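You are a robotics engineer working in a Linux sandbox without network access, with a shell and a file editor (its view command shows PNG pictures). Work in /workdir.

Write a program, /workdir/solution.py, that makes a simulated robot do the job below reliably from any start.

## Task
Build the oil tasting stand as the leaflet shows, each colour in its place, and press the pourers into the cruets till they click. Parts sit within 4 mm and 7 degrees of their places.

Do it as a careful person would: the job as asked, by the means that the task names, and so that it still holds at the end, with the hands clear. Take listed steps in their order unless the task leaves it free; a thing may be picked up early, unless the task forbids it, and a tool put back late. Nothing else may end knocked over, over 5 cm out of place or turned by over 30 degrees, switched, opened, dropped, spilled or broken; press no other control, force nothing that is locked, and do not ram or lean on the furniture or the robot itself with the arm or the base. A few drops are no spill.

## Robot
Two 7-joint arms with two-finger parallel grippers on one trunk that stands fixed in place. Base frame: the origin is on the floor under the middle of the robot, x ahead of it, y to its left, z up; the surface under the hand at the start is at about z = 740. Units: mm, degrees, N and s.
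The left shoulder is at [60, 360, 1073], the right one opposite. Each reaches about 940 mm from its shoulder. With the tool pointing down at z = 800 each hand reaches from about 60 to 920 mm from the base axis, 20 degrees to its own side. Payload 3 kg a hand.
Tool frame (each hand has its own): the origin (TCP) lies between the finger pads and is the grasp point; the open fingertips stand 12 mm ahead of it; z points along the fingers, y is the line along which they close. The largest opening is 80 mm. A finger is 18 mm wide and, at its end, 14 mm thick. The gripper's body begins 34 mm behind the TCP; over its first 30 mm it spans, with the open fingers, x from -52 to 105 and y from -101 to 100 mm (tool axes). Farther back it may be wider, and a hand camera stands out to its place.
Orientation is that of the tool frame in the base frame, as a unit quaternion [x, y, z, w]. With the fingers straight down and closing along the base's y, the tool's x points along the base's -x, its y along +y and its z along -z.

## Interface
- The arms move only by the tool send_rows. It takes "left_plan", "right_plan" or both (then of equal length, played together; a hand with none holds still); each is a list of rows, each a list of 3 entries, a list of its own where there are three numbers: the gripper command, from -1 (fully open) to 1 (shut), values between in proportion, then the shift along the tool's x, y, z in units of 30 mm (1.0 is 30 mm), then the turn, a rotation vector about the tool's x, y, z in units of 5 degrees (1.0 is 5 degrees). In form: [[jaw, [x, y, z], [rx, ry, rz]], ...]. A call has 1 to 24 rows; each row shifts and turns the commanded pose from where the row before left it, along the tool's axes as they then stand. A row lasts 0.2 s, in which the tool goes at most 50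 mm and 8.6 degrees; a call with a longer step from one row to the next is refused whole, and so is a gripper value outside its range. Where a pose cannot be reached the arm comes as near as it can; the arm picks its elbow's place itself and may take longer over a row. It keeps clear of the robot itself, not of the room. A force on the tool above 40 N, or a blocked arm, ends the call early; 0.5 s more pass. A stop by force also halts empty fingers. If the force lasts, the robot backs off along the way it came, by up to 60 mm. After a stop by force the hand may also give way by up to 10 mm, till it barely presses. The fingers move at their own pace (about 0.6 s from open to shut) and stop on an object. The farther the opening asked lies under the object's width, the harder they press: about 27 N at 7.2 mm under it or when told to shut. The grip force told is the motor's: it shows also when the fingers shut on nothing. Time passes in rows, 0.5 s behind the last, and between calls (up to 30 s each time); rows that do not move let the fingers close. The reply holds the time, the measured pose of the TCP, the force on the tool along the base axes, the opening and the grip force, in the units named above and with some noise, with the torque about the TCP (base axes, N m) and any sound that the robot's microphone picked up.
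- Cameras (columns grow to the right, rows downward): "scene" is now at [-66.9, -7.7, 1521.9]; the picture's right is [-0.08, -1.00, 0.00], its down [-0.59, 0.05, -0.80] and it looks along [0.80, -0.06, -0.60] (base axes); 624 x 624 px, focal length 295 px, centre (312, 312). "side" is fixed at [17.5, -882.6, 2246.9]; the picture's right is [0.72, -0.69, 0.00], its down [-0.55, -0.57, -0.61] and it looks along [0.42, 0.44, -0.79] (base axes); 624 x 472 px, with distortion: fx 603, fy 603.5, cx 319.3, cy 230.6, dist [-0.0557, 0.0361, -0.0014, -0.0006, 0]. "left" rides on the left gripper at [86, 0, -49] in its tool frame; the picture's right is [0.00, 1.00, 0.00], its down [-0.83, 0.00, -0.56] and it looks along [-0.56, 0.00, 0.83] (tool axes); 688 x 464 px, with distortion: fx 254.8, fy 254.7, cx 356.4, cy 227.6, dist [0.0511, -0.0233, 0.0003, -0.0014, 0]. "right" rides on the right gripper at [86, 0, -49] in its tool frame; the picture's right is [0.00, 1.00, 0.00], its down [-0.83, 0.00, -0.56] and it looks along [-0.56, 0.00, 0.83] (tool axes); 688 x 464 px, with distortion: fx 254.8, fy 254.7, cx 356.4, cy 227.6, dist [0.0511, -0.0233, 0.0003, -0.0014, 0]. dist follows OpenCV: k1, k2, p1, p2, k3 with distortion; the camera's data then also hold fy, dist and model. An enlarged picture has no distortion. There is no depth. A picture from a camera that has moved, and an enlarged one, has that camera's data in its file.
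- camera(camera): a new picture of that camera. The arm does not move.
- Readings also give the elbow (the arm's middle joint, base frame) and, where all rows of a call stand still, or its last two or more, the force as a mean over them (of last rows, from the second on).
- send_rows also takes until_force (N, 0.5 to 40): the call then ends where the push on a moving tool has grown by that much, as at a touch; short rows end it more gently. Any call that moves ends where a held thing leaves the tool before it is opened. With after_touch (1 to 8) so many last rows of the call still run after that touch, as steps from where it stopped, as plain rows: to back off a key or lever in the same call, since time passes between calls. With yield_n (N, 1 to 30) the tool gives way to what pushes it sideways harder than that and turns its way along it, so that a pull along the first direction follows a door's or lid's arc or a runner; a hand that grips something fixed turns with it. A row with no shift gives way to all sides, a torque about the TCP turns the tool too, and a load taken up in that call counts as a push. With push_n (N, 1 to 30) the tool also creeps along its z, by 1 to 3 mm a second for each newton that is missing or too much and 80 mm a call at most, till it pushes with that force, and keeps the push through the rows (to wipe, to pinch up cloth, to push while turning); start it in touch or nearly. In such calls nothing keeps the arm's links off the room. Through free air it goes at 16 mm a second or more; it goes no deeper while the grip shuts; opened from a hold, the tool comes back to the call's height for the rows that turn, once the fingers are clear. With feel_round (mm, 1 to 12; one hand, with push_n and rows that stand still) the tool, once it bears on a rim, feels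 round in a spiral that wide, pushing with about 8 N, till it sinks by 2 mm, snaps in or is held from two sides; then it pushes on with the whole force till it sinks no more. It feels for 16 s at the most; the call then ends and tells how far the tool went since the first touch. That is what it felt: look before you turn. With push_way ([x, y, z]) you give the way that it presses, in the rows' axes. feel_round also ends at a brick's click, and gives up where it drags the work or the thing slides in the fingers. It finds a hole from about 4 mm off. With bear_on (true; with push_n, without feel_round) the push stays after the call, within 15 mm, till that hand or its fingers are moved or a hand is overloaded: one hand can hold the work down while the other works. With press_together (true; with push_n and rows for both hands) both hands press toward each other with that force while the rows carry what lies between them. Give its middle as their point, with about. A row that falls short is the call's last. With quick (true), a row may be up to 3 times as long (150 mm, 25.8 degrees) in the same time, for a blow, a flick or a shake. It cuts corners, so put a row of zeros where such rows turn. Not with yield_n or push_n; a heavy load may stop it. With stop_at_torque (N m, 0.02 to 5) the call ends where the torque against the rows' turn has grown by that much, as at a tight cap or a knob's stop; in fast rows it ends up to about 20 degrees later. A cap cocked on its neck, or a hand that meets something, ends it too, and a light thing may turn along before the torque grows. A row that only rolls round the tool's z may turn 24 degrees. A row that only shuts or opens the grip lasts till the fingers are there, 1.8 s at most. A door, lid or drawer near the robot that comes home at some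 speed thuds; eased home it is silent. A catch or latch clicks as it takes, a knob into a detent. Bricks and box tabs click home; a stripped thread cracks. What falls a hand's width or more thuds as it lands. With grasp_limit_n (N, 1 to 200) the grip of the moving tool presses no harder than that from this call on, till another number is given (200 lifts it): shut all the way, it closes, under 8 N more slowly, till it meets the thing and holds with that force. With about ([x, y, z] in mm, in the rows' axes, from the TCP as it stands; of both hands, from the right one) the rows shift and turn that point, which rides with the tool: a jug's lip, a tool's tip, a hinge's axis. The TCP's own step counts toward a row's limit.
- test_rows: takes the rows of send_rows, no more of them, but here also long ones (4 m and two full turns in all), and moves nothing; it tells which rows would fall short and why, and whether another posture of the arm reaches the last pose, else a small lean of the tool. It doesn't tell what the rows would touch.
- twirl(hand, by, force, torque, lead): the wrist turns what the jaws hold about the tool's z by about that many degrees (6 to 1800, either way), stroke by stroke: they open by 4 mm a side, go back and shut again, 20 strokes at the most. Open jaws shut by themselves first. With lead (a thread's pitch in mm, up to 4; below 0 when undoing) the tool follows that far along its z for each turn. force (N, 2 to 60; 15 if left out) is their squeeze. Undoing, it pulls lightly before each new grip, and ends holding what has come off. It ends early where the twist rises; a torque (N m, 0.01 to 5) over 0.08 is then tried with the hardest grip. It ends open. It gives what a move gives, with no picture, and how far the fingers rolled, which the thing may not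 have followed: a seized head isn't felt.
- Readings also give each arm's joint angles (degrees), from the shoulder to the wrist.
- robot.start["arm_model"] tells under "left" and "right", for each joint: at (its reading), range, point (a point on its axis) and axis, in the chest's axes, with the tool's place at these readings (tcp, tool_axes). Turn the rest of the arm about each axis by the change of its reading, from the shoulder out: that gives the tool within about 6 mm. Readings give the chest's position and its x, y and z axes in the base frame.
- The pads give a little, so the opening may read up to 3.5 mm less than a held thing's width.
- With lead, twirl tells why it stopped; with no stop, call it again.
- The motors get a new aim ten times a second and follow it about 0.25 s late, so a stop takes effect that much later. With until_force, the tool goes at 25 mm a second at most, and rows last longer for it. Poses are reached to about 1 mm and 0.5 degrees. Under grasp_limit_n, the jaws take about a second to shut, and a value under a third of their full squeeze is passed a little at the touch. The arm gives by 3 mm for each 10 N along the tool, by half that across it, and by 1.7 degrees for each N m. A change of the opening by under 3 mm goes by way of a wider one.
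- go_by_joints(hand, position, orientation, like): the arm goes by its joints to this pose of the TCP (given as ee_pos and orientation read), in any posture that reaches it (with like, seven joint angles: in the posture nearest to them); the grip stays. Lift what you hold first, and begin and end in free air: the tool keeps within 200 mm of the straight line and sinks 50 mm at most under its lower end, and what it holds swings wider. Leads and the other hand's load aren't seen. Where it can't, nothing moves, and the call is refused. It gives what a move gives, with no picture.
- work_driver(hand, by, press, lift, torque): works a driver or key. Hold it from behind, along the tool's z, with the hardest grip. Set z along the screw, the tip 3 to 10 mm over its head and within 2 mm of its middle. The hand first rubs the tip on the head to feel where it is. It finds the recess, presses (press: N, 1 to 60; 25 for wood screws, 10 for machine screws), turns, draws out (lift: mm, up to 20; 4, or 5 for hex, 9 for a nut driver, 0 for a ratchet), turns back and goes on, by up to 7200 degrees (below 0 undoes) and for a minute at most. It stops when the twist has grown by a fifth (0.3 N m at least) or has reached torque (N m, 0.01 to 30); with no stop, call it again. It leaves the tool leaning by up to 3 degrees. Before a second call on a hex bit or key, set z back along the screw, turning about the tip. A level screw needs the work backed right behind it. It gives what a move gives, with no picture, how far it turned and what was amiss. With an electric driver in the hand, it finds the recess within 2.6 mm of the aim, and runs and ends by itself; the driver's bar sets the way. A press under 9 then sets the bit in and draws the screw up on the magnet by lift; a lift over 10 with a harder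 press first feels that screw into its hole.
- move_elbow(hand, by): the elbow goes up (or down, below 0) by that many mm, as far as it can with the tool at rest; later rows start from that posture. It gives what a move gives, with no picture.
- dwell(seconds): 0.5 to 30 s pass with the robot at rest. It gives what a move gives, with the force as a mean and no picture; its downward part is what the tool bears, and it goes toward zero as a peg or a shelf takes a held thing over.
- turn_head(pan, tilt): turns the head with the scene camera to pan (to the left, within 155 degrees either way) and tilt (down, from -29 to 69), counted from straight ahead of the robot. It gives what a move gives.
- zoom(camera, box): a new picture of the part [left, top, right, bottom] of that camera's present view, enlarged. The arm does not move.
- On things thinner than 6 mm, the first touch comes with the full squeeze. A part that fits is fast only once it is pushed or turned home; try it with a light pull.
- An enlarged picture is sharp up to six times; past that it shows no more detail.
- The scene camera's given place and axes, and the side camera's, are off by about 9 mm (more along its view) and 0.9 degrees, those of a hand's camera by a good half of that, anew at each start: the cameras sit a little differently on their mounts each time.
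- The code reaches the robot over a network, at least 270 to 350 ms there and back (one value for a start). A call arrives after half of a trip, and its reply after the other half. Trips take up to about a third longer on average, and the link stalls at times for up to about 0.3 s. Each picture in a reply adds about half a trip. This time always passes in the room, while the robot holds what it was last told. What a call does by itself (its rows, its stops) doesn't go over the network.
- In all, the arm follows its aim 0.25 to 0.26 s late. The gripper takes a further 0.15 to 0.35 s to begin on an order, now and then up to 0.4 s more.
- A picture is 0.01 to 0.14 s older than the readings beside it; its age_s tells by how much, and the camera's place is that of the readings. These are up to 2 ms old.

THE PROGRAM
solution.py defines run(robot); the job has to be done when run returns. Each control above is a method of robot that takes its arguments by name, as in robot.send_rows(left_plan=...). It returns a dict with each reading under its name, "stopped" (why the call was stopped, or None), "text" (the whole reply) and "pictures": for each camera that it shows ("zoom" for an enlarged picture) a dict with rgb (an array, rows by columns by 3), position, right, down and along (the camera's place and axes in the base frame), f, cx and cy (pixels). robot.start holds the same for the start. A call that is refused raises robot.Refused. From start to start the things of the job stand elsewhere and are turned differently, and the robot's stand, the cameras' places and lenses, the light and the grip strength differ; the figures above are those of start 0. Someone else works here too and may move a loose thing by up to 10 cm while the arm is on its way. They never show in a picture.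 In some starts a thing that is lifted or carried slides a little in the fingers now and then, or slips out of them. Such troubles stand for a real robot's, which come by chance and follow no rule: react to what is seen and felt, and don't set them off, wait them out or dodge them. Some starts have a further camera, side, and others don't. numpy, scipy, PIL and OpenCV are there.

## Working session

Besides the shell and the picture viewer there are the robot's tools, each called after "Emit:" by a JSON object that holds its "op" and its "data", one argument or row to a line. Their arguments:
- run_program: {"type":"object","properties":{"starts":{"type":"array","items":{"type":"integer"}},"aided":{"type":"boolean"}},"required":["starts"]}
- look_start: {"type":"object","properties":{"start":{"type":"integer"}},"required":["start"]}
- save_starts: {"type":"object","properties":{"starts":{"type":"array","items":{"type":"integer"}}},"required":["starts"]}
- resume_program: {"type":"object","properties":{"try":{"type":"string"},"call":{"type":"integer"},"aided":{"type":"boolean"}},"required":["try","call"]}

Start 0 reads:
time_s: 0.0
left_ee_pos: [573.4, 198.2, 1053.5]
left_orientation: [0.0, 1.0, 0.0, 0.0]
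left_force: [-0.1, -0.2, -1.5]
left_torque: [0.0, 0.02, 0.01]
left_finger_gap: 79.5
left_gripper_force: 0.1
left_joint angles: [12.6, -0.6, 4.8, 121.9, 0.1, 58.7, 17.4]
left_elbow: [135.4, 332.5, 1388.0]
right_ee_pos: [496.9, -219.2, 1013.8]
right_orientation: [0.0, 1.0, 0.0, 0.0]
right_force: [0.1, -0.6, -0.4]
right_torque: [-0.01, -0.03, -0.06]
right_finger_gap: 79.8
right_gripper_force: 0.0
right_joint angles: [11.2, -11.0, 6.6, 140.0, 1.6, 51.0, 16.7]
right_elbow: [80.3, -348.4, 1401.4]
chest position: [-0.2, -0.1, 1072.9]
chest axes: [[1.0, -0.0004, 0.0], [0.0004, 1.0, 0.0], [0.0, 0.0, 1.0]]
head pan, tilt: [-4.5, 36.6]
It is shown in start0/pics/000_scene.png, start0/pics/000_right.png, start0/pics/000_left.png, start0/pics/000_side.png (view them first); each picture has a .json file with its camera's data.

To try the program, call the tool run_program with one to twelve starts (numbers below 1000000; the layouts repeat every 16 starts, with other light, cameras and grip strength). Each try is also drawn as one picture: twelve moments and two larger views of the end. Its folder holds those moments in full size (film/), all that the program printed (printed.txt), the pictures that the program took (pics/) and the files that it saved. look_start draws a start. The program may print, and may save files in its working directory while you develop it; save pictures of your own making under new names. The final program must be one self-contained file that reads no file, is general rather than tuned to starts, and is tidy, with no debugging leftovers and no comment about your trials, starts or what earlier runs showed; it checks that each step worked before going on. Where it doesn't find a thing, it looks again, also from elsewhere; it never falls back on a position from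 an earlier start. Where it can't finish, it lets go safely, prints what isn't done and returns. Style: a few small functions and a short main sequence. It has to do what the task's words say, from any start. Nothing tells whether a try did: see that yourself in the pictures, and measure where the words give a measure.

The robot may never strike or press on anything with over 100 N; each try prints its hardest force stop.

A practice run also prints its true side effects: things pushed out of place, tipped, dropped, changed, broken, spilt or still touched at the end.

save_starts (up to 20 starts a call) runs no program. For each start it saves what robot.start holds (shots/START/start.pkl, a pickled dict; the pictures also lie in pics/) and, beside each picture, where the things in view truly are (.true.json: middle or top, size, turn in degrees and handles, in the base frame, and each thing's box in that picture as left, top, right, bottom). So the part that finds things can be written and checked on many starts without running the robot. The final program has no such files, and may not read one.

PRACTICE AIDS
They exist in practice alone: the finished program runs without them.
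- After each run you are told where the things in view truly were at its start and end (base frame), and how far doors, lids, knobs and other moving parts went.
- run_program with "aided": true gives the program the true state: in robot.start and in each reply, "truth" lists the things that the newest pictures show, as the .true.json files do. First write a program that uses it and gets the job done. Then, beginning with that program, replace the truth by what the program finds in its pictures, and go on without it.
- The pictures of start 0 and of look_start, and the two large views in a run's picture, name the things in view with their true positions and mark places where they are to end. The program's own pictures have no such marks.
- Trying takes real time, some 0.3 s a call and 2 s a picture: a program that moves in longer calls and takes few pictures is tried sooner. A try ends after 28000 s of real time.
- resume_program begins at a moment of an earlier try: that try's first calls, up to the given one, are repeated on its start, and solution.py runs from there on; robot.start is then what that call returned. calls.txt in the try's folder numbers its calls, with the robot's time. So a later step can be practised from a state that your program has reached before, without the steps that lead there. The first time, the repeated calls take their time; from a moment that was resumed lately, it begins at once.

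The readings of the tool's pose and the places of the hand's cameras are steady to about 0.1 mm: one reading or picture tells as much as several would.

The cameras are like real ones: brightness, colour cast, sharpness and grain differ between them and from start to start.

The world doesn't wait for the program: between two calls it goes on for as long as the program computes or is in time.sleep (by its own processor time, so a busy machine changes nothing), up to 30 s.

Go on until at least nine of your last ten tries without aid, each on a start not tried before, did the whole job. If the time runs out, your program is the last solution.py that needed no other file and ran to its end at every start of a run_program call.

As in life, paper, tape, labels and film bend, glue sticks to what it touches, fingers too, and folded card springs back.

```bash
cd /workdir; ls -laR . | head -50; cat start0/pics/*.json; nproc; free -g; python3 -c "import cv2, scipy, numpy; print(cv2.__version__, scipy.__version__, numpy.__version__)"
```

```text
.:
total 16
drwxr-xr-x  4 agent agent 4096 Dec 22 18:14 .
drwxr-xr-x 22 root  root  4096 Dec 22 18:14 ..
drwxr-xr-x  2 agent agent 4096 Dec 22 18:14 pics
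drwxr-xr-x  3 agent agent 4096 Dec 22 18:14 start0

./pics:
total 8
drwxr-xr-x 2 agent agent 4096 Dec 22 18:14 .
drwxr-xr-x 4 agent agent 4096 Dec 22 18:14 ..

./start0:
total 12
drwxr-xr-x 3 agent agent 4096 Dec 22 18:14 .
drwxr-xr-x 4 agent agent 4096 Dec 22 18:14 ..
drwxr-xr-x 2 agent agent 4096 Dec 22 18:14 pics

./start0/pics:
total 1632
drwxr-xr-x 2 agent agent   4096 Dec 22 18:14 .
drwxr-xr-x 3 agent agent   4096 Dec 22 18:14 ..
-rw-r--r-- 1 agent agent    274 Jan  1  1970 000_left.json
-rw-r--r-- 1 agent agent 385248 Jan  1  1970 000_left.png
-rw-r--r-- 1 agent agent    275 Jan  1  1970 000_right.json
-rw-r--r-- 1 agent agent 389156 Jan  1  1970 000_right.png
-rw-r--r-- 1 agent agent    196 Jan  1  1970 000_scene.json
-rw-r--r-- 1 agent agent 470222 Jan  1  1970 000_scene.png
-rw-r--r-- 1 agent agent    275 Jan  1  1970 000_side.json
-rw-r--r-- 1 agent agent 389345 Jan  1  1970 000_side.png
{"position": [487.5, 199.0, 1102.0], "right": [0.0008, 1.0, -0.0001], "down": [0.8263, -0.0006, 0.5632], "along": [0.5632, -0.0005, -0.8263], "f": 254.8, "cx": 356.4, "cy": 227.6, "fy": 254.7, "dist": [0.0511, -0.0233, 0.0003, -0.0014, 0], "model": "radial", "age_s": 0.053}{"position": [412.0, -219.1, 1061.8], "right": [0.0013, 1.0, -0.0006], "down": [0.8268, -0.0007, 0.5626], "along": [0.5626, -0.0012, -0.8268], "f": 254.8, "cx": 356.4, "cy": 227.6, "fy": 254.7, "dist": [0.0511, -0.0233, 0.0003, -0.0014, 0], "model": "radial", "age_s": 0.037}{"position": [-66.9, -7.7, 1521.9], "right": [-0.0794, -0.9968, 0.0], "down": [-0.5942, 0.0473, -0.8029], "along": [0.8004, -0.0638, -0.5961], "f": 295.0, "cx": 312.0, "cy": 312.0, "age_s": 0.026}{"position": [17.5, -882.6, 2246.9], "right": [0.7194, -0.6946, 0.0], "down": [-0.5513, -0.571, -0.6084], "along": [0.4226, 0.4377, -0.7936], "f":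 603.0, "cx": 319.3, "cy": 230.6, "fy": 603.5, "dist": [-0.0557, 0.0361, -0.0014, -0.0006, 0], "model": "radial", "age_s": 0.093}2
               total        used        free      shared  buff/cache   available
Mem:               3           0           3           0           0           3
Swap:              0           0           0
4.12.0 1.16.1 2.3.5
```

View /workdir/start0/pics/000_scene.png

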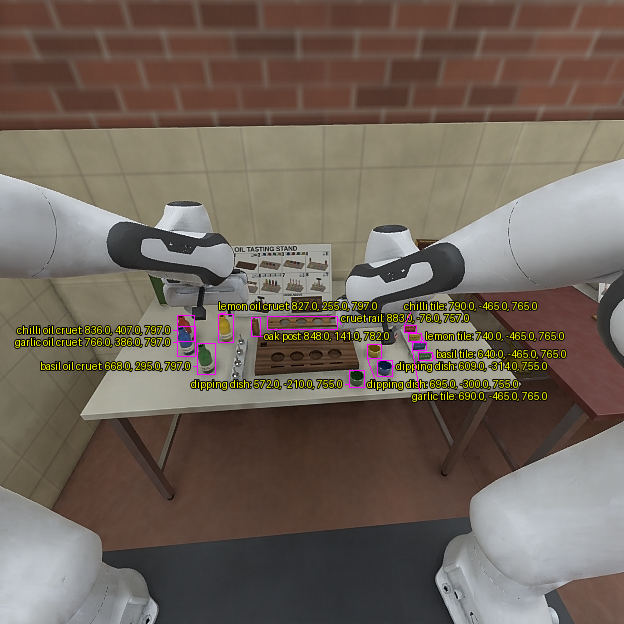

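View /workdir/start0/pics/000_right.png

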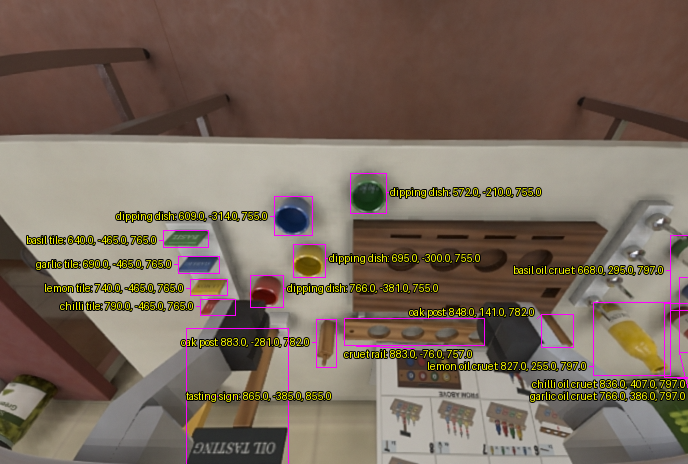

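View /workdir/start0/pics/000_left.png

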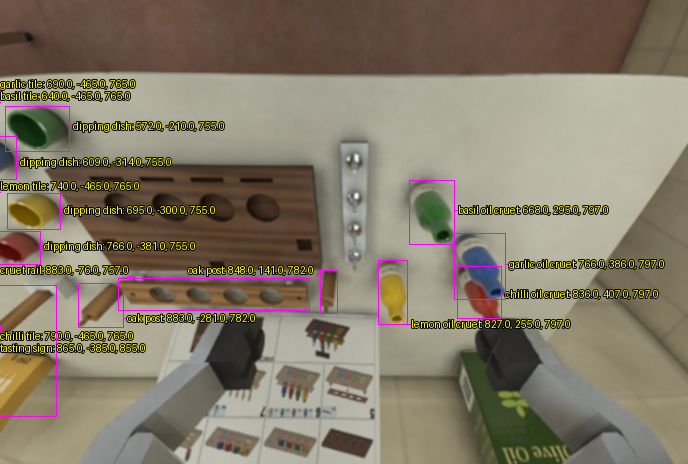

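View /workdir/start0/pics/000_side.png

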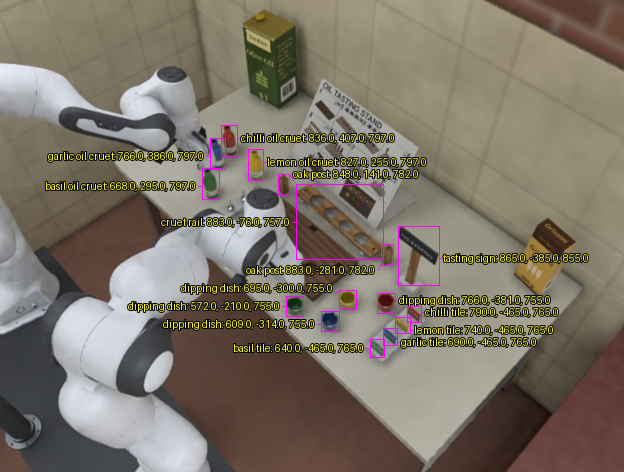

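Emit:
{"op": "save_starts", "data": {
  "starts": [0,1,2,3,4,5,6,7,8,9,10,11,12,13,14,15]
}}

```text
shots/0: start.pkl, pics/000_scene.true.json, pics/000_right.true.json, pics/000_left.true.json, pics/000_side.true.json
shots/1: start.pkl, pics/000_scene.true.json, pics/000_right.true.json, pics/000_left.true.json, pics/000_side.true.json
shots/2: start.pkl, pics/000_scene.true.json, pics/000_right.true.json, pics/000_left.true.json, pics/000_side.true.json
shots/3: start.pkl, pics/000_scene.true.json, pics/000_right.true.json, pics/000_left.true.json, pics/000_side.true.json
shots/4: start.pkl, pics/000_scene.true.json, pics/000_right.true.json, pics/000_left.true.json, pics/000_side.true.json
shots/5: start.pkl, pics/000_scene.true.json, pics/000_right.true.json, pics/000_left.true.json, pics/000_side.true.json
shots/6: start.pkl, pics/000_scene.true.json, pics/000_right.true.json, pics/000_left.true.json, pics/000_side.true.json
shots/7: start.pkl, pics/000_scene.true.json, pics/000_right.true.json, pics/000_left.true.json, pics/000_side.true.json
shots/8: start.pkl, pics/000_scene.true.json, pics/000_right.true.json, pics/000_left.true.json, pics/000_side.true.json
shots/9: start.pkl, pics/000_scene.true.json, pics/000_right.true.json, pics/000_left.true.json, pics/000_side.true.json
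shots/10: start.pkl, pics/000_scene.true.json, pics/000_right.true.json, pics/000_left.true.json, pics/000_side.true.json
shots/11: start.pkl, pics/000_scene.true.json, pics/000_right.true.json, pics/000_left.true.json, pics/000_side.true.json
shots/12: start.pkl, pics/000_scene.true.json, pics/000_right.true.json, pics/000_left.true.json, pics/000_side.true.json
shots/13: start.pkl, pics/000_scene.true.json, pics/000_right.true.json, pics/000_left.true.json, pics/000_side.true.json
shots/14: start.pkl, pics/000_scene.true.json, pics/000_right.true.json, pics/000_left.true.json, pics/000_side.true.json
shots/15: start.pkl, pics/000_scene.true.json, pics/000_right.true.json, pics/000_left.true.json, pics/000_side.true.json
```

```bash
cd /workdir; ls shots/0 shots/0/pics; cat shots/0/pics/000_scene.true.json; echo; cat shots/0/pics/000_side.true.json; python3 -c "
import pickle
d=pickle.load(open('shots/0/start.pkl','rb'))
for k,v in d.items():
    if k=='pictures':
        for c,p in v.items(): print(c,{a:(b if a!='rgb' else b.shape) for a,b in p.items()})
    else: print(k,':',v)
"
```

```text
shots/0:
pics
start.pkl

shots/0/pics:
000_left.json
000_left.png
000_left.true.json
000_right.json
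000_right.png
000_right.true.json
000_scene.json
000_scene.png
000_scene.true.json
000_side.json
000_side.png
000_side.true.json
{"time_s": 0.0, "things": [{"name": "oak post", "centre": [848.0, 141.0, 782.0], "size": [24.0, 24.0, 85.0], "yaw": -98.0, "tilt": 0, "foot_top_z": [740.0, 825.0], "box": [251, 317, 260, 336]}, {"name": "oak post", "centre": [883.0, -281.0, 782.0], "size": [24.0, 24.0, 85.0], "yaw": -118.0, "tilt": 0, "foot_top_z": [740.0, 825.0]}, {"name": "cruet rail", "centre": [883.0, -76.0, 757.0], "size": [344.0, 58.0, 10.0], "yaw": -92.0, "tilt": 0, "foot_top_z": [752.0, 762.0], "box": [267, 316, 337, 329]}, {"name": "lemon oil cruet", "centre": [827.0, 255.0, 797.0], "size": [44.0, 44.0, 115.0], "yaw": -85.0, "tilt": 0, "foot_top_z": [740.0, 855.0], "box": [218, 314, 233, 342]}, {"name": "dipping dish", "centre": [695.0, -300.0, 755.0], "size": [48.0, 48.0, 30.0], "yaw": -79.0, "tilt": 0, "foot_top_z": [740.0, 770.0], "box": [367, 344, 381, 358]}, {"name": "lemon tile", "centre": [740.0, -465.0, 765.0], "size": [44.0, 6.0, 40.0], "yaw": -90.0, "tilt": 0, "foot_top_z": [745.0, 785.0], "box": [408, 333, 421, 341]}, {"name": "basil oil cruet", "centre": [668.0, 295.0, 797.0], "size": [44.0, 44.0, 115.0], "yaw": -106.0, "tilt": 0, "foot_top_z": [740.0, 855.0], "box": [197, 343, 215, 374]}, {"name": "dipping dish", "centre": [572.0, -210.0, 755.0], "size": [48.0, 48.0, 30.0], "yaw": -115.0, "tilt": 0, "foot_top_z": [740.0, 770.0], "box": [349, 370, 364, 387]}, {"name": "basil tile", "centre": [640.0, -465.0, 765.0], "size": [44.0, 6.0, 40.0], "yaw": -90.0, "tilt": 0, "foot_top_z": [745.0, 785.0], "box": [418, 352, 432, 360]}, {"name": "chilli oil cruet", "centre": [836.0, 407.0, 797.0], "size": [44.0, 44.0, 115.0], "yaw": -83.0, "tilt": 0, "foot_top_z": [740.0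, 855.0], "box": [177, 315, 194, 341]}, {"name": "dipping dish", "centre": [766.0, -381.0, 755.0], "size": [48.0, 48.0, 30.0], "yaw": -80.0, "tilt": 0, "foot_top_z": [740.0, 770.0]}, {"name": "chilli tile", "centre": [790.0, -465.0, 765.0], "size": [44.0, 6.0, 40.0], "yaw": -90.0, "tilt": 0, "foot_top_z": [745.0, 785.0], "box": [404, 325, 416, 332]}, {"name": "garlic oil cruet", "centre": [766.0, 386.0, 797.0], "size": [44.0, 44.0, 115.0], "yaw": -90.0, "tilt": 0, "foot_top_z": [740.0, 855.0], "box": [177, 326, 195, 356]}, {"name": "dipping dish", "centre": [609.0, -314.0, 755.0], "size": [48.0, 48.0, 30.0], "yaw": -100.0, "tilt": 0, "foot_top_z": [740.0, 770.0], "box": [377, 360, 392, 376]}, {"name": "garlic tile", "centre": [690.0, -465.0, 765.0], "size": [44.0, 6.0, 40.0], "yaw": -90.0, "tilt": 0, "foot_top_z": [745.0, 785.0], "box": [412, 342, 426, 350]}, {"name": "tasting sign", "centre": [865.0, -385.0, 855.0], "size": [130.0, 14.0, 221.0], "yaw": -90.0, "tilt": 0, "foot_top_z": [745.0, 966.0]}]}
{"time_s": 0.0, "things": [{"name": "oak post", "centre": [848.0, 141.0, 782.0], "size": [24.0, 24.0, 85.0], "yaw": -98.0, "tilt": 0, "foot_top_z": [740.0, 825.0], "box": [278, 174, 289, 195]}, {"name": "oak post", "centre": [883.0, -281.0, 782.0], "size": [24.0, 24.0, 85.0], "yaw": -118.0, "tilt": 0, "foot_top_z": [740.0, 825.0], "box": [381, 244, 393, 265]}, {"name": "cruet rail", "centre": [883.0, -76.0, 757.0], "size": [344.0, 58.0, 10.0], "yaw": -92.0, "tilt": 0, "foot_top_z": [752.0, 762.0], "box": [296, 184, 383, 259]}, {"name": "lemon oil cruet", "centre": [827.0, 255.0, 797.0], "size": [44.0, 44.0, 115.0], "yaw": -85.0, "tilt": 0, "foot_top_z": [740.0, 855.0], "box": [248, 149, 263, 180]}, {"name": "dipping dish", "centre": [695.0, -300.0, 755.0], "size": [48.0, 48.0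, 30.0], "yaw": -79.0, "tilt": 0, "foot_top_z": [740.0, 770.0], "box": [339, 290, 356, 309]}, {"name": "lemon tile", "centre": [740.0, -465.0, 765.0], "size": [44.0, 6.0, 40.0], "yaw": -90.0, "tilt": 0, "foot_top_z": [745.0, 785.0], "box": [395, 317, 410, 333]}, {"name": "basil oil cruet", "centre": [668.0, 295.0, 797.0], "size": [44.0, 44.0, 115.0], "yaw": -106.0, "tilt": 0, "foot_top_z": [740.0, 855.0], "box": [202, 168, 219, 199]}, {"name": "dipping dish", "centre": [572.0, -210.0, 755.0], "size": [48.0, 48.0, 30.0], "yaw": -115.0, "tilt": 0, "foot_top_z": [740.0, 770.0], "box": [286, 296, 303, 316]}, {"name": "basil tile", "centre": [640.0, -465.0, 765.0], "size": [44.0, 6.0, 40.0], "yaw": -90.0, "tilt": 0, "foot_top_z": [745.0, 785.0], "box": [370, 339, 384, 357]}, {"name": "chilli oil cruet", "centre": [836.0, 407.0, 797.0], "size": [44.0, 44.0, 115.0], "yaw": -83.0, "tilt": 0, "foot_top_z": [740.0, 855.0], "box": [221, 125, 237, 156]}, {"name": "dipping dish", "centre": [766.0, -381.0, 755.0], "size": [48.0, 48.0, 30.0], "yaw": -80.0, "tilt": 0, "foot_top_z": [740.0, 770.0], "box": [377, 293, 395, 313]}, {"name": "chilli tile", "centre": [790.0, -465.0, 765.0], "size": [44.0, 6.0, 40.0], "yaw": -90.0, "tilt": 0, "foot_top_z": [745.0, 785.0], "box": [407, 306, 421, 322]}, {"name": "garlic oil cruet", "centre": [766.0, 386.0, 797.0], "size": [44.0, 44.0, 115.0], "yaw": -90.0, "tilt": 0, "foot_top_z": [740.0, 855.0], "box": [210, 138, 225, 169]}, {"name": "dipping dish", "centre": [609.0, -314.0, 755.0], "size": [48.0, 48.0, 30.0], "yaw": -100.0, "tilt": 0, "foot_top_z": [740.0, 770.0], "box": [321, 311, 339, 331]}, {"name": "garlic tile", "centre": [690.0, -465.0, 765.0], "size": [44.0, 6.0, 40.0], "yaw": -90.0, "tilt": 0, "foot_top_z": [745.0, 785.0], "box": [383,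 328, 397, 345]}, {"name": "tasting sign", "centre": [865.0, -385.0, 855.0], "size": [130.0, 14.0, 221.0], "yaw": -90.0, "tilt": 0, "foot_top_z": [745.0, 966.0], "box": [398, 226, 439, 285]}]}stopped : None
text : time_s: 0.0
left_ee_pos: [573.4, 198.2, 1053.5]
left_orientation: [0.0, 1.0, 0.0, 0.0]
left_force: [-0.1, -0.2, -1.5]
left_torque: [0.0, 0.02, 0.01]
left_finger_gap: 79.5
left_gripper_force: 0.1
left_joint angles: [12.6, -0.6, 4.8, 121.9, 0.1, 58.7, 17.4]
left_elbow: [135.4, 332.5, 1388.0]
right_ee_pos: [496.9, -219.2, 1013.8]
right_orientation: [0.0, 1.0, 0.0, 0.0]
right_force: [0.1, -0.6, -0.4]
right_torque: [-0.01, -0.03, -0.06]
right_finger_gap: 79.8
right_gripper_force: 0.0
right_joint angles: [11.2, -11.0, 6.6, 140.0, 1.6, 51.0, 16.7]
right_elbow: [80.3, -348.4, 1401.4]
chest position: [-0.2, -0.1, 1072.9]
chest axes: [[1.0, -0.0004, 0.0], [0.0004, 1.0, 0.0], [0.0, 0.0, 1.0]]
head pan, tilt: [-4.5, 36.6]
time_s : 0.0
left_ee_pos : [573.4, 198.2, 1053.5]
left_orientation : [0.0, 1.0, 0.0, 0.0]
left_force : [-0.1, -0.2, -1.5]
left_torque : [0.0, 0.02, 0.01]
left_finger_gap : 79.5
left_gripper_force : 0.1
left_joint angles : [12.6, -0.6, 4.8, 121.9, 0.1, 58.7, 17.4]
left_elbow : [135.4, 332.5, 1388.0]
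right_ee_pos : [496.9, -219.2, 1013.8]
right_orientation : [0.0, 1.0, 0.0, 0.0]
right_force : [0.1, -0.6, -0.4]
right_torque : [-0.01, -0.03, -0.06]
right_finger_gap : 79.8
right_gripper_force : 0.0
right_joint angles : [11.2, -11.0, 6.6, 140.0, 1.6, 51.0, 16.7]
right_elbow : [80.3, -348.4, 1401.4]
chest position : [-0.2, -0.1, 1072.9]
chest axes : [[1.0, -0.0004, 0.0], [0.0004, 1.0, 0.0], [0.0, 0.0, 1.0]]
head pan, tilt : [-4.5, 36.6]
scene {'position': array([ -66.9,   -7.7, 1521.9]), 'right': array([-0.0794, -0.9968,  0.    ]), 'down': array([-0.5942,  0.0473, -0.8029]), 'along': array([ 0.8004, -0.0638, -0.5961]), 'f': 295.0, 'cx': 312.0, 'cy': 312.0, 'age_s': 0.026, 'rgb': (624, 624, 3)}
right {'position': array([ 412. , -219.1, 1061.8]), 'right': array([ 1.3e-03,  1.0e+00, -6.0e-04]), 'down': array([ 8.268e-01, -7.000e-04,  5.626e-01]), 'along': array([ 0.5626, -0.0012, -0.8268]), 'f': 254.8, 'cx': 356.4, 'cy': 227.6, 'fy': 254.7, 'dist': array([ 0.0511, -0.0233,  0.0003, -0.0014,  0.    ]), 'model': 'radial', 'age_s': 0.037, 'rgb': (464, 688, 3)}
left {'position': array([ 487.5,  199. , 1102. ]), 'right': array([ 8.e-04,  1.e+00, -1.e-04]), 'down': array([ 8.263e-01, -6.000e-04,  5.632e-01]), 'along': array([ 5.632e-01, -5.000e-04, -8.263e-01]), 'f': 254.8, 'cx': 356.4, 'cy': 227.6, 'fy': 254.7, 'dist': array([ 0.0511, -0.0233,  0.0003, -0.0014,  0.    ]), 'model': 'radial', 'age_s': 0.053, 'rgb': (464, 688, 3)}
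side {'position': array([  17.5, -882.6, 2246.9]), 'right': array([ 0.7194, -0.6946,  0.    ]), 'down': array([-0.5513, -0.571 , -0.6084]), 'along': array([ 0.4226,  0.4377, -0.7936]), 'f': 603.0, 'cx': 319.3, 'cy': 230.6, 'fy': 603.5, 'dist': array([-0.0557,  0.0361, -0.0014, -0.0006,  0.    ]), 'model': 'radial', 'age_s': 0.093, 'rgb': (472, 624, 3)}
arm_model : {'left': {'at': [12.63, -0.57, 4.84, 121.91, 0.05, 58.66, 17.42], 'range': [[-164.0, 164.0], [-99.0, 99.0], [-164.0, 164.0], [6.0, 174.0], [-164.0, 164.0], [-33.0, 179.0], [-209.0, 119.0]], 'point': [[60.0, 360.0, 0.0], [60.0, 360.0, 0.0], [56.9, 360.7, 316.0], [135.6, 335.9, 316.8], [489.4, 224.7, 187.5], [489.4, 224.7, 187.5], [573.4, 198.3, 80.5]], 'axis': [[0.0, 0.0, -1.0], [0.2187, 0.9758, 0.0], [0.0098, -0.0022, -1.0], [0.3002, 0.9539, 0.0008], [-0.8148, 0.256, 0.5202], [0.2997, 0.954, 0.0], [0.0, 0.0, 1.0]], 'slides': [False, False, False, False, False, False, False], 'tcp': [573.4, 198.3, -19.5], 'tool_axes': [[-1.0, 0.0004, 0.0], [0.0004, 1.0, 0.0], [0.0, 0.0, -1.0]]}, 'right': {'at': [11.2, -10.99, 6.59, 139.99, 1.61, 50.95, 16.67], 'range': [[-164.0, 164.0], [-99.0, 99.0], [-164.0, 164.0], [6.0, 174.0], [-164.0, 164.0], [-33.0, 179.0], [-209.0, 119.0]], 'point': [[60.0, -360.0, 0.0], [60.0, -360.0, 0.0], [0.9, -371.7, 310.2], [78.0, -346.8, 325.8], [412.8, -244.2, 147.9], [412.8, -244.2, 147.9], [497.1, -219.0, 40.9]], 'axis': [[0.0, 0.0, 1.0], [-0.1942, 0.981, 0.0], [-0.187, -0.037, 0.9817], [-0.3034, 0.9526, -0.0219], [0.7439, 0.2225, -0.6301], [-0.2866, 0.9581, 0.0], [-0.0002, -0.0001, -1.0]], 'slides': [False, False, False, False, False, False, False], 'tcp': [497.1, -219.0, -59.1], 'tool_axes': [[-1.0, 0.0004, 0.0002], [0.0004, 1.0, -0.0001], [-0.0002, -0.0001, -1.0]]}}
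```

```bash
cd /workdir; mkdir -p v; cat > montage.py <<'E'
import sys,cv2,numpy as np
def montage(files,out,cols=2,scale=1.0,crop=None):
    ims=[]
    for f in files:
        im=cv2.imread(f)
        if im is None: continue
        if crop: im=im[crop[1]:crop[3],crop[0]:crop[2]]
        im=cv2.resize(im,None,fx=scale,fy=scale,interpolation=cv2.INTER_CUBIC if scale>1 else cv2.INTER_AREA)
        cv2.putText(im,f[-34:],(4,14),0,0.45,(0,0,255),1)
        ims.append(im)
    h=max(i.shape[0] for i in ims); w=max(i.shape[1] for i in ims)
    rows=(len(ims)+cols-1)//cols
    M=np.zeros((rows*h,cols*w,3),np.uint8)
    for k,i in enumerate(ims):
        M[k//cols*h:k//cols*h+i.shape[0],k%cols*w:k%cols*w+i.shape[1]]=i
    cv2.imwrite(out,M)
if __name__=='__main__':
    montage(sys.argv[4:],sys.argv[1],int(sys.argv[2]),float(sys.argv[3]))
E
python3 -c "
from montage import *
montage(['shots/%d/pics/000_scene.png'%i for i in range(8)],'v/a.png',2,2,(80,200,544,440))
montage(['shots/%d/pics/000_scene.png'%i for i in range(8,16)],'v/b.png',2,2,(80,200,544,440))
"
python3 - <<'E'
import json,glob
for s in range(16):
    T={}
    for f in glob.glob(f'/workdir/shots/{s}/pics/*.true.json'):
        for t in json.load(open(f))['things']:
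            T[(t['name'],tuple(t['centre']))]=t
    print(s,'; '.join(f"{k[0].replace(' oil cruet',' C').replace('dipping ','')} {[int(x) for x in k[1]]} {int(t['yaw'])}" for k,t in sorted(T.items())))
E
```

```text
0 basil C [668, 295, 797] -106; basil tile [640, -465, 765] -90; chilli C [836, 407, 797] -83; chilli tile [790, -465, 765] -90; cruet rail [883, -76, 757] -92; dish [572, -210, 755] -115; dish [609, -314, 755] -100; dish [695, -300, 755] -79; dish [766, -381, 755] -80; garlic C [766, 386, 797] -90; garlic tile [690, -465, 765] -90; lemon C [827, 255, 797] -85; lemon tile [740, -465, 765] -90; oak post [848, 141, 782] -98; oak post [883, -281, 782] -118; tasting sign [865, -385, 855] -90
1 basil C [678, 304, 797] -60; basil tile [640, -465, 765] -90; chilli C [833, 365, 797] -77; chilli tile [790, -465, 765] -90; cruet rail [884, -43, 757] -90; dish [622, -293, 755] -72; dish [639, -378, 755] -104; dish [725, -288, 755] -111; dish [727, -380, 755] -89; garlic C [712, 412, 797] -67; garlic tile [690, -465, 765] -90; lemon C [845, 260, 797] -126; lemon tile [740, -465, 765] -90; oak post [850, 166, 782] -103; oak post [878, -246, 782] -80; tasting sign [865, -385, 855] -90
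2 basil C [821, 281, 797] -76; basil tile [640, -465, 765] -90; chilli C [838, 389, 797] -118; chilli tile [790, -465, 765] -90; cruet rail [886, -80, 757] -92; dish [608, -385, 755] -86; dish [655, -304, 755] -120; dish [741, -303, 755] -107; dish [801, -382, 755] -75; garlic C [628, 255, 797] -102; garlic tile [690, -465, 765] -90; lemon C [940, 288, 797] -96; lemon tile [740, -465, 765] -90; oak post [829, 190, 782] -76; oak post [831, -287, 782] -115; tasting sign [865, -385, 855] -90
3 basil C [756, 285, 797] -103; basil tile [640, -465, 765] -90; chilli C [833, 324, 797] -104; chilli tile [790, -465, 765] -90; cruet rail [892, -49, 757] -89; dish [574, -385, 755] -119; dish [662, -292, 755] -119; dish [733, -397, 755] -112; dish [750, -303, 755] -61; garlic C [674, 301, 797] -129; garlic tile [690, -465, 765] -90; lemon C [921, 269, 797] -117; lemon tile [740, -465, 765] -90; oak post [836, 214, 782] -115; oak post [893, -275, 782] -108; tasting sign [865, -385, 855] -90
4 basil C [831, 283, 797] -75; basil tile [640, -465, 765] -90; chilli C [748, 285, 797] -101; chilli tile [790, -465, 765] -90; cruet rail [869, -69, 757] -92; dish [557, -252, 755] -91; dish [580, -370, 755] -100; dish [708, -380, 755] -79; dish [725, -281, 755] -53; garlic C [757, 386, 797] -97; garlic tile [690, -465, 765] -90; lemon C [901, 248, 797] -76; lemon tile [740, -465, 765] -90; oak post [820, -312, 782] -100; oak post [900, 146, 782] -70; tasting sign [865, -385, 855] -90
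5 basil C [856, 247, 797] -115; basil tile [640, -465, 765] -90; chilli C [777, 250, 797] -68; chilli tile [790, -465, 765] -90; cruet rail [867, -64, 757] -90; dish [617, -367, 755] -59; dish [656, -272, 755] -88; dish [721, -378, 755] -106; dish [797, -299, 755] -113; garlic C [703, 367, 797] -79; garlic tile [690, -465, 765] -90; lemon C [926, 230, 797] -99; lemon tile [740, -465, 765] -90; oak post [830, 179, 782] -76; oak post [860, -269, 782] -102; tasting sign [865, -385, 855] -90
6 basil C [746, 289, 797] -93; basil tile [640, -465, 765] -90; chilli C [960, 350, 797] -101; chilli tile [790, -465, 765] -90; cruet rail [875, -53, 757] -91; dish [579, -210, 755] -84; dish [612, -359, 755] -94; dish [717, -372, 755] -90; dish [734, -290, 755] -119; garlic C [823, 399, 797] -70; garlic tile [690, -465, 765] -90; lemon C [899, 251, 797] -74; lemon tile [740, -465, 765] -90; oak post [802, 264, 782] -64; oak post [830, -262, 782] -115; tasting sign [865, -385, 855] -90
7 basil C [725, 276, 797] -128; basil tile [640, -465, 765] -90; chilli C [916, 376, 797] -92; chilli tile [790, -465, 765] -90; cruet rail [884, -73, 757] -90; dish [566, -369, 755] -92; dish [642, -279, 755] -83; dish [723, -306, 755] -90; dish [737, -386, 755] -111; garlic C [844, 360, 797] -69; garlic tile [690, -465, 765] -90; lemon C [830, 262, 797] -78; lemon tile [740, -465, 765] -90; oak post [826, -346, 782] -126; oak post [829, 180, 782] -66; tasting sign [865, -385, 855] -90
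8 basil C [694, 298, 797] -114; basil tile [640, -465, 765] -90; chilli C [803, 255, 797] -60; chilli tile [790, -465, 765] -90; cruet rail [886, -41, 757] -91; dish [578, -412, 755] -102; dish [648, -284, 755] -116; dish [764, -296, 755] -91; dish [777, -394, 755] -97; garlic C [807, 398, 797] -69; garlic tile [690, -465, 765] -90; lemon C [902, 273, 797] -93; lemon tile [740, -465, 765] -90; oak post [849, 195, 782] -80; oak post [904, -286, 782] -60; tasting sign [865, -385, 855] -90
9 basil C [682, 281, 797] -108; basil tile [640, -465, 765] -90; chilli C [870, 263, 797] -73; chilli tile [790, -465, 765] -90; cruet rail [878, -65, 757] -89; dish [578, -161, 755] -73; dish [579, -250, 755] -92; dish [615, -347, 755] -52; dish [810, -374, 755] -93; garlic C [700, 362, 797] -65; garlic tile [690, -465, 765] -90; lemon C [944, 203, 797] -68; lemon tile [740, -465, 765] -90; oak post [822, 173, 782] -70; oak post [876, -281, 782] -64; tasting sign [865, -385, 855] -90
10 basil C [753, 243, 797] -103; basil tile [640, -465, 765] -90; chilli C [901, 336, 797] -118; chilli tile [790, -465, 765] -90; cruet rail [875, -50, 757] -90; dish [581, -196, 755] -80; dish [610, -375, 755] -98; dish [617, -290, 755] -83; dish [739, -302, 755] -78; garlic C [635, 399, 797] -99; garlic tile [690, -465, 765] -90; lemon C [920, 263, 797] -91; lemon tile [740, -465, 765] -90; oak post [825, -269, 782] -88; oak post [844, 186, 782] -75; tasting sign [865, -385, 855] -90
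11 basil C [744, 281, 797] -82; basil tile [640, -465, 765] -90; chilli C [877, 394, 797] -79; chilli tile [790, -465, 765] -90; cruet rail [887, -50, 757] -83; dish [583, -203, 755] -89; dish [648, -308, 755] -122; dish [716, -394, 755] -121; dish [788, -315, 755] -103; garlic C [761, 371, 797] -72; garlic tile [690, -465, 765] -90; lemon C [847, 278, 797] -64; lemon tile [740, -465, 765] -90; oak post [852, 200, 782] -61; oak post [897, -264, 782] -104; tasting sign [865, -385, 855] -90
12 basil C [828, 290, 797] -115; basil tile [640, -465, 765] -90; chilli C [907, 368, 797] -78; chilli tile [790, -465, 765] -90; cruet rail [874, -40, 757] -94; dish [642, -284, 755] -71; dish [679, -355, 755] -88; dish [781, -278, 755] -77; dish [789, -357, 755] -93; garlic C [637, 306, 797] -62; garlic tile [690, -465, 765] -90; lemon C [929, 293, 797] -98; lemon tile [740, -465, 765] -90; oak post [728, 256, 782] -125; oak post [902, -252, 782] -52; tasting sign [865, -385, 855] -90
13 basil C [684, 248, 797] -115; basil tile [640, -465, 765] -90; chilli C [814, 282, 797] -77; chilli tile [790, -465, 765] -90; cruet rail [881, -44, 757] -86; dish [584, -303, 755] -73; dish [683, -294, 755] -104; dish [706, -391, 755] -76; dish [786, -312, 755] -78; garlic C [665, 372, 797] -82; garlic tile [690, -465, 765] -90; lemon C [944, 207, 797] -86; lemon tile [740, -465, 765] -90; oak post [836, 222, 782] -115; oak post [890, -282, 782] -96; tasting sign [865, -385, 855] -90
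14 basil C [754, 259, 797] -53; basil tile [640, -465, 765] -90; chilli C [896, 387, 797] -76; chilli tile [790, -465, 765] -90; cruet rail [872, -62, 757] -89; dish [597, -385, 755] -58; dish [601, -292, 755] -89; dish [731, -366, 755] -107; dish [743, -290, 755] -108; garlic C [717, 338, 797] -104; garlic tile [690, -465, 765] -90; lemon C [929, 295, 797] -62; lemon tile [740, -465, 765] -90; oak post [820, -355, 782] -93; oak post [840, 202, 782] -89; tasting sign [865, -385, 855] -90
15 basil C [656, 248, 797] -89; basil tile [640, -465, 765] -90; chilli C [877, 370, 797] -116; chilli tile [790, -465, 765] -90; cruet rail [881, -47, 757] -92; dish [605, -297, 755] -90; dish [670, -382, 755] -109; dish [702, -305, 755] -98; dish [787, -394, 755] -102; garlic C [696, 384, 797] -70; garlic tile [690, -465, 765] -90; lemon C [859, 251, 797] -67; lemon tile [740, -465, 765] -90; oak post [799, 251, 782] -99; oak post [846, -287, 782] -114; tasting sign [865, -385, 855] -90
```

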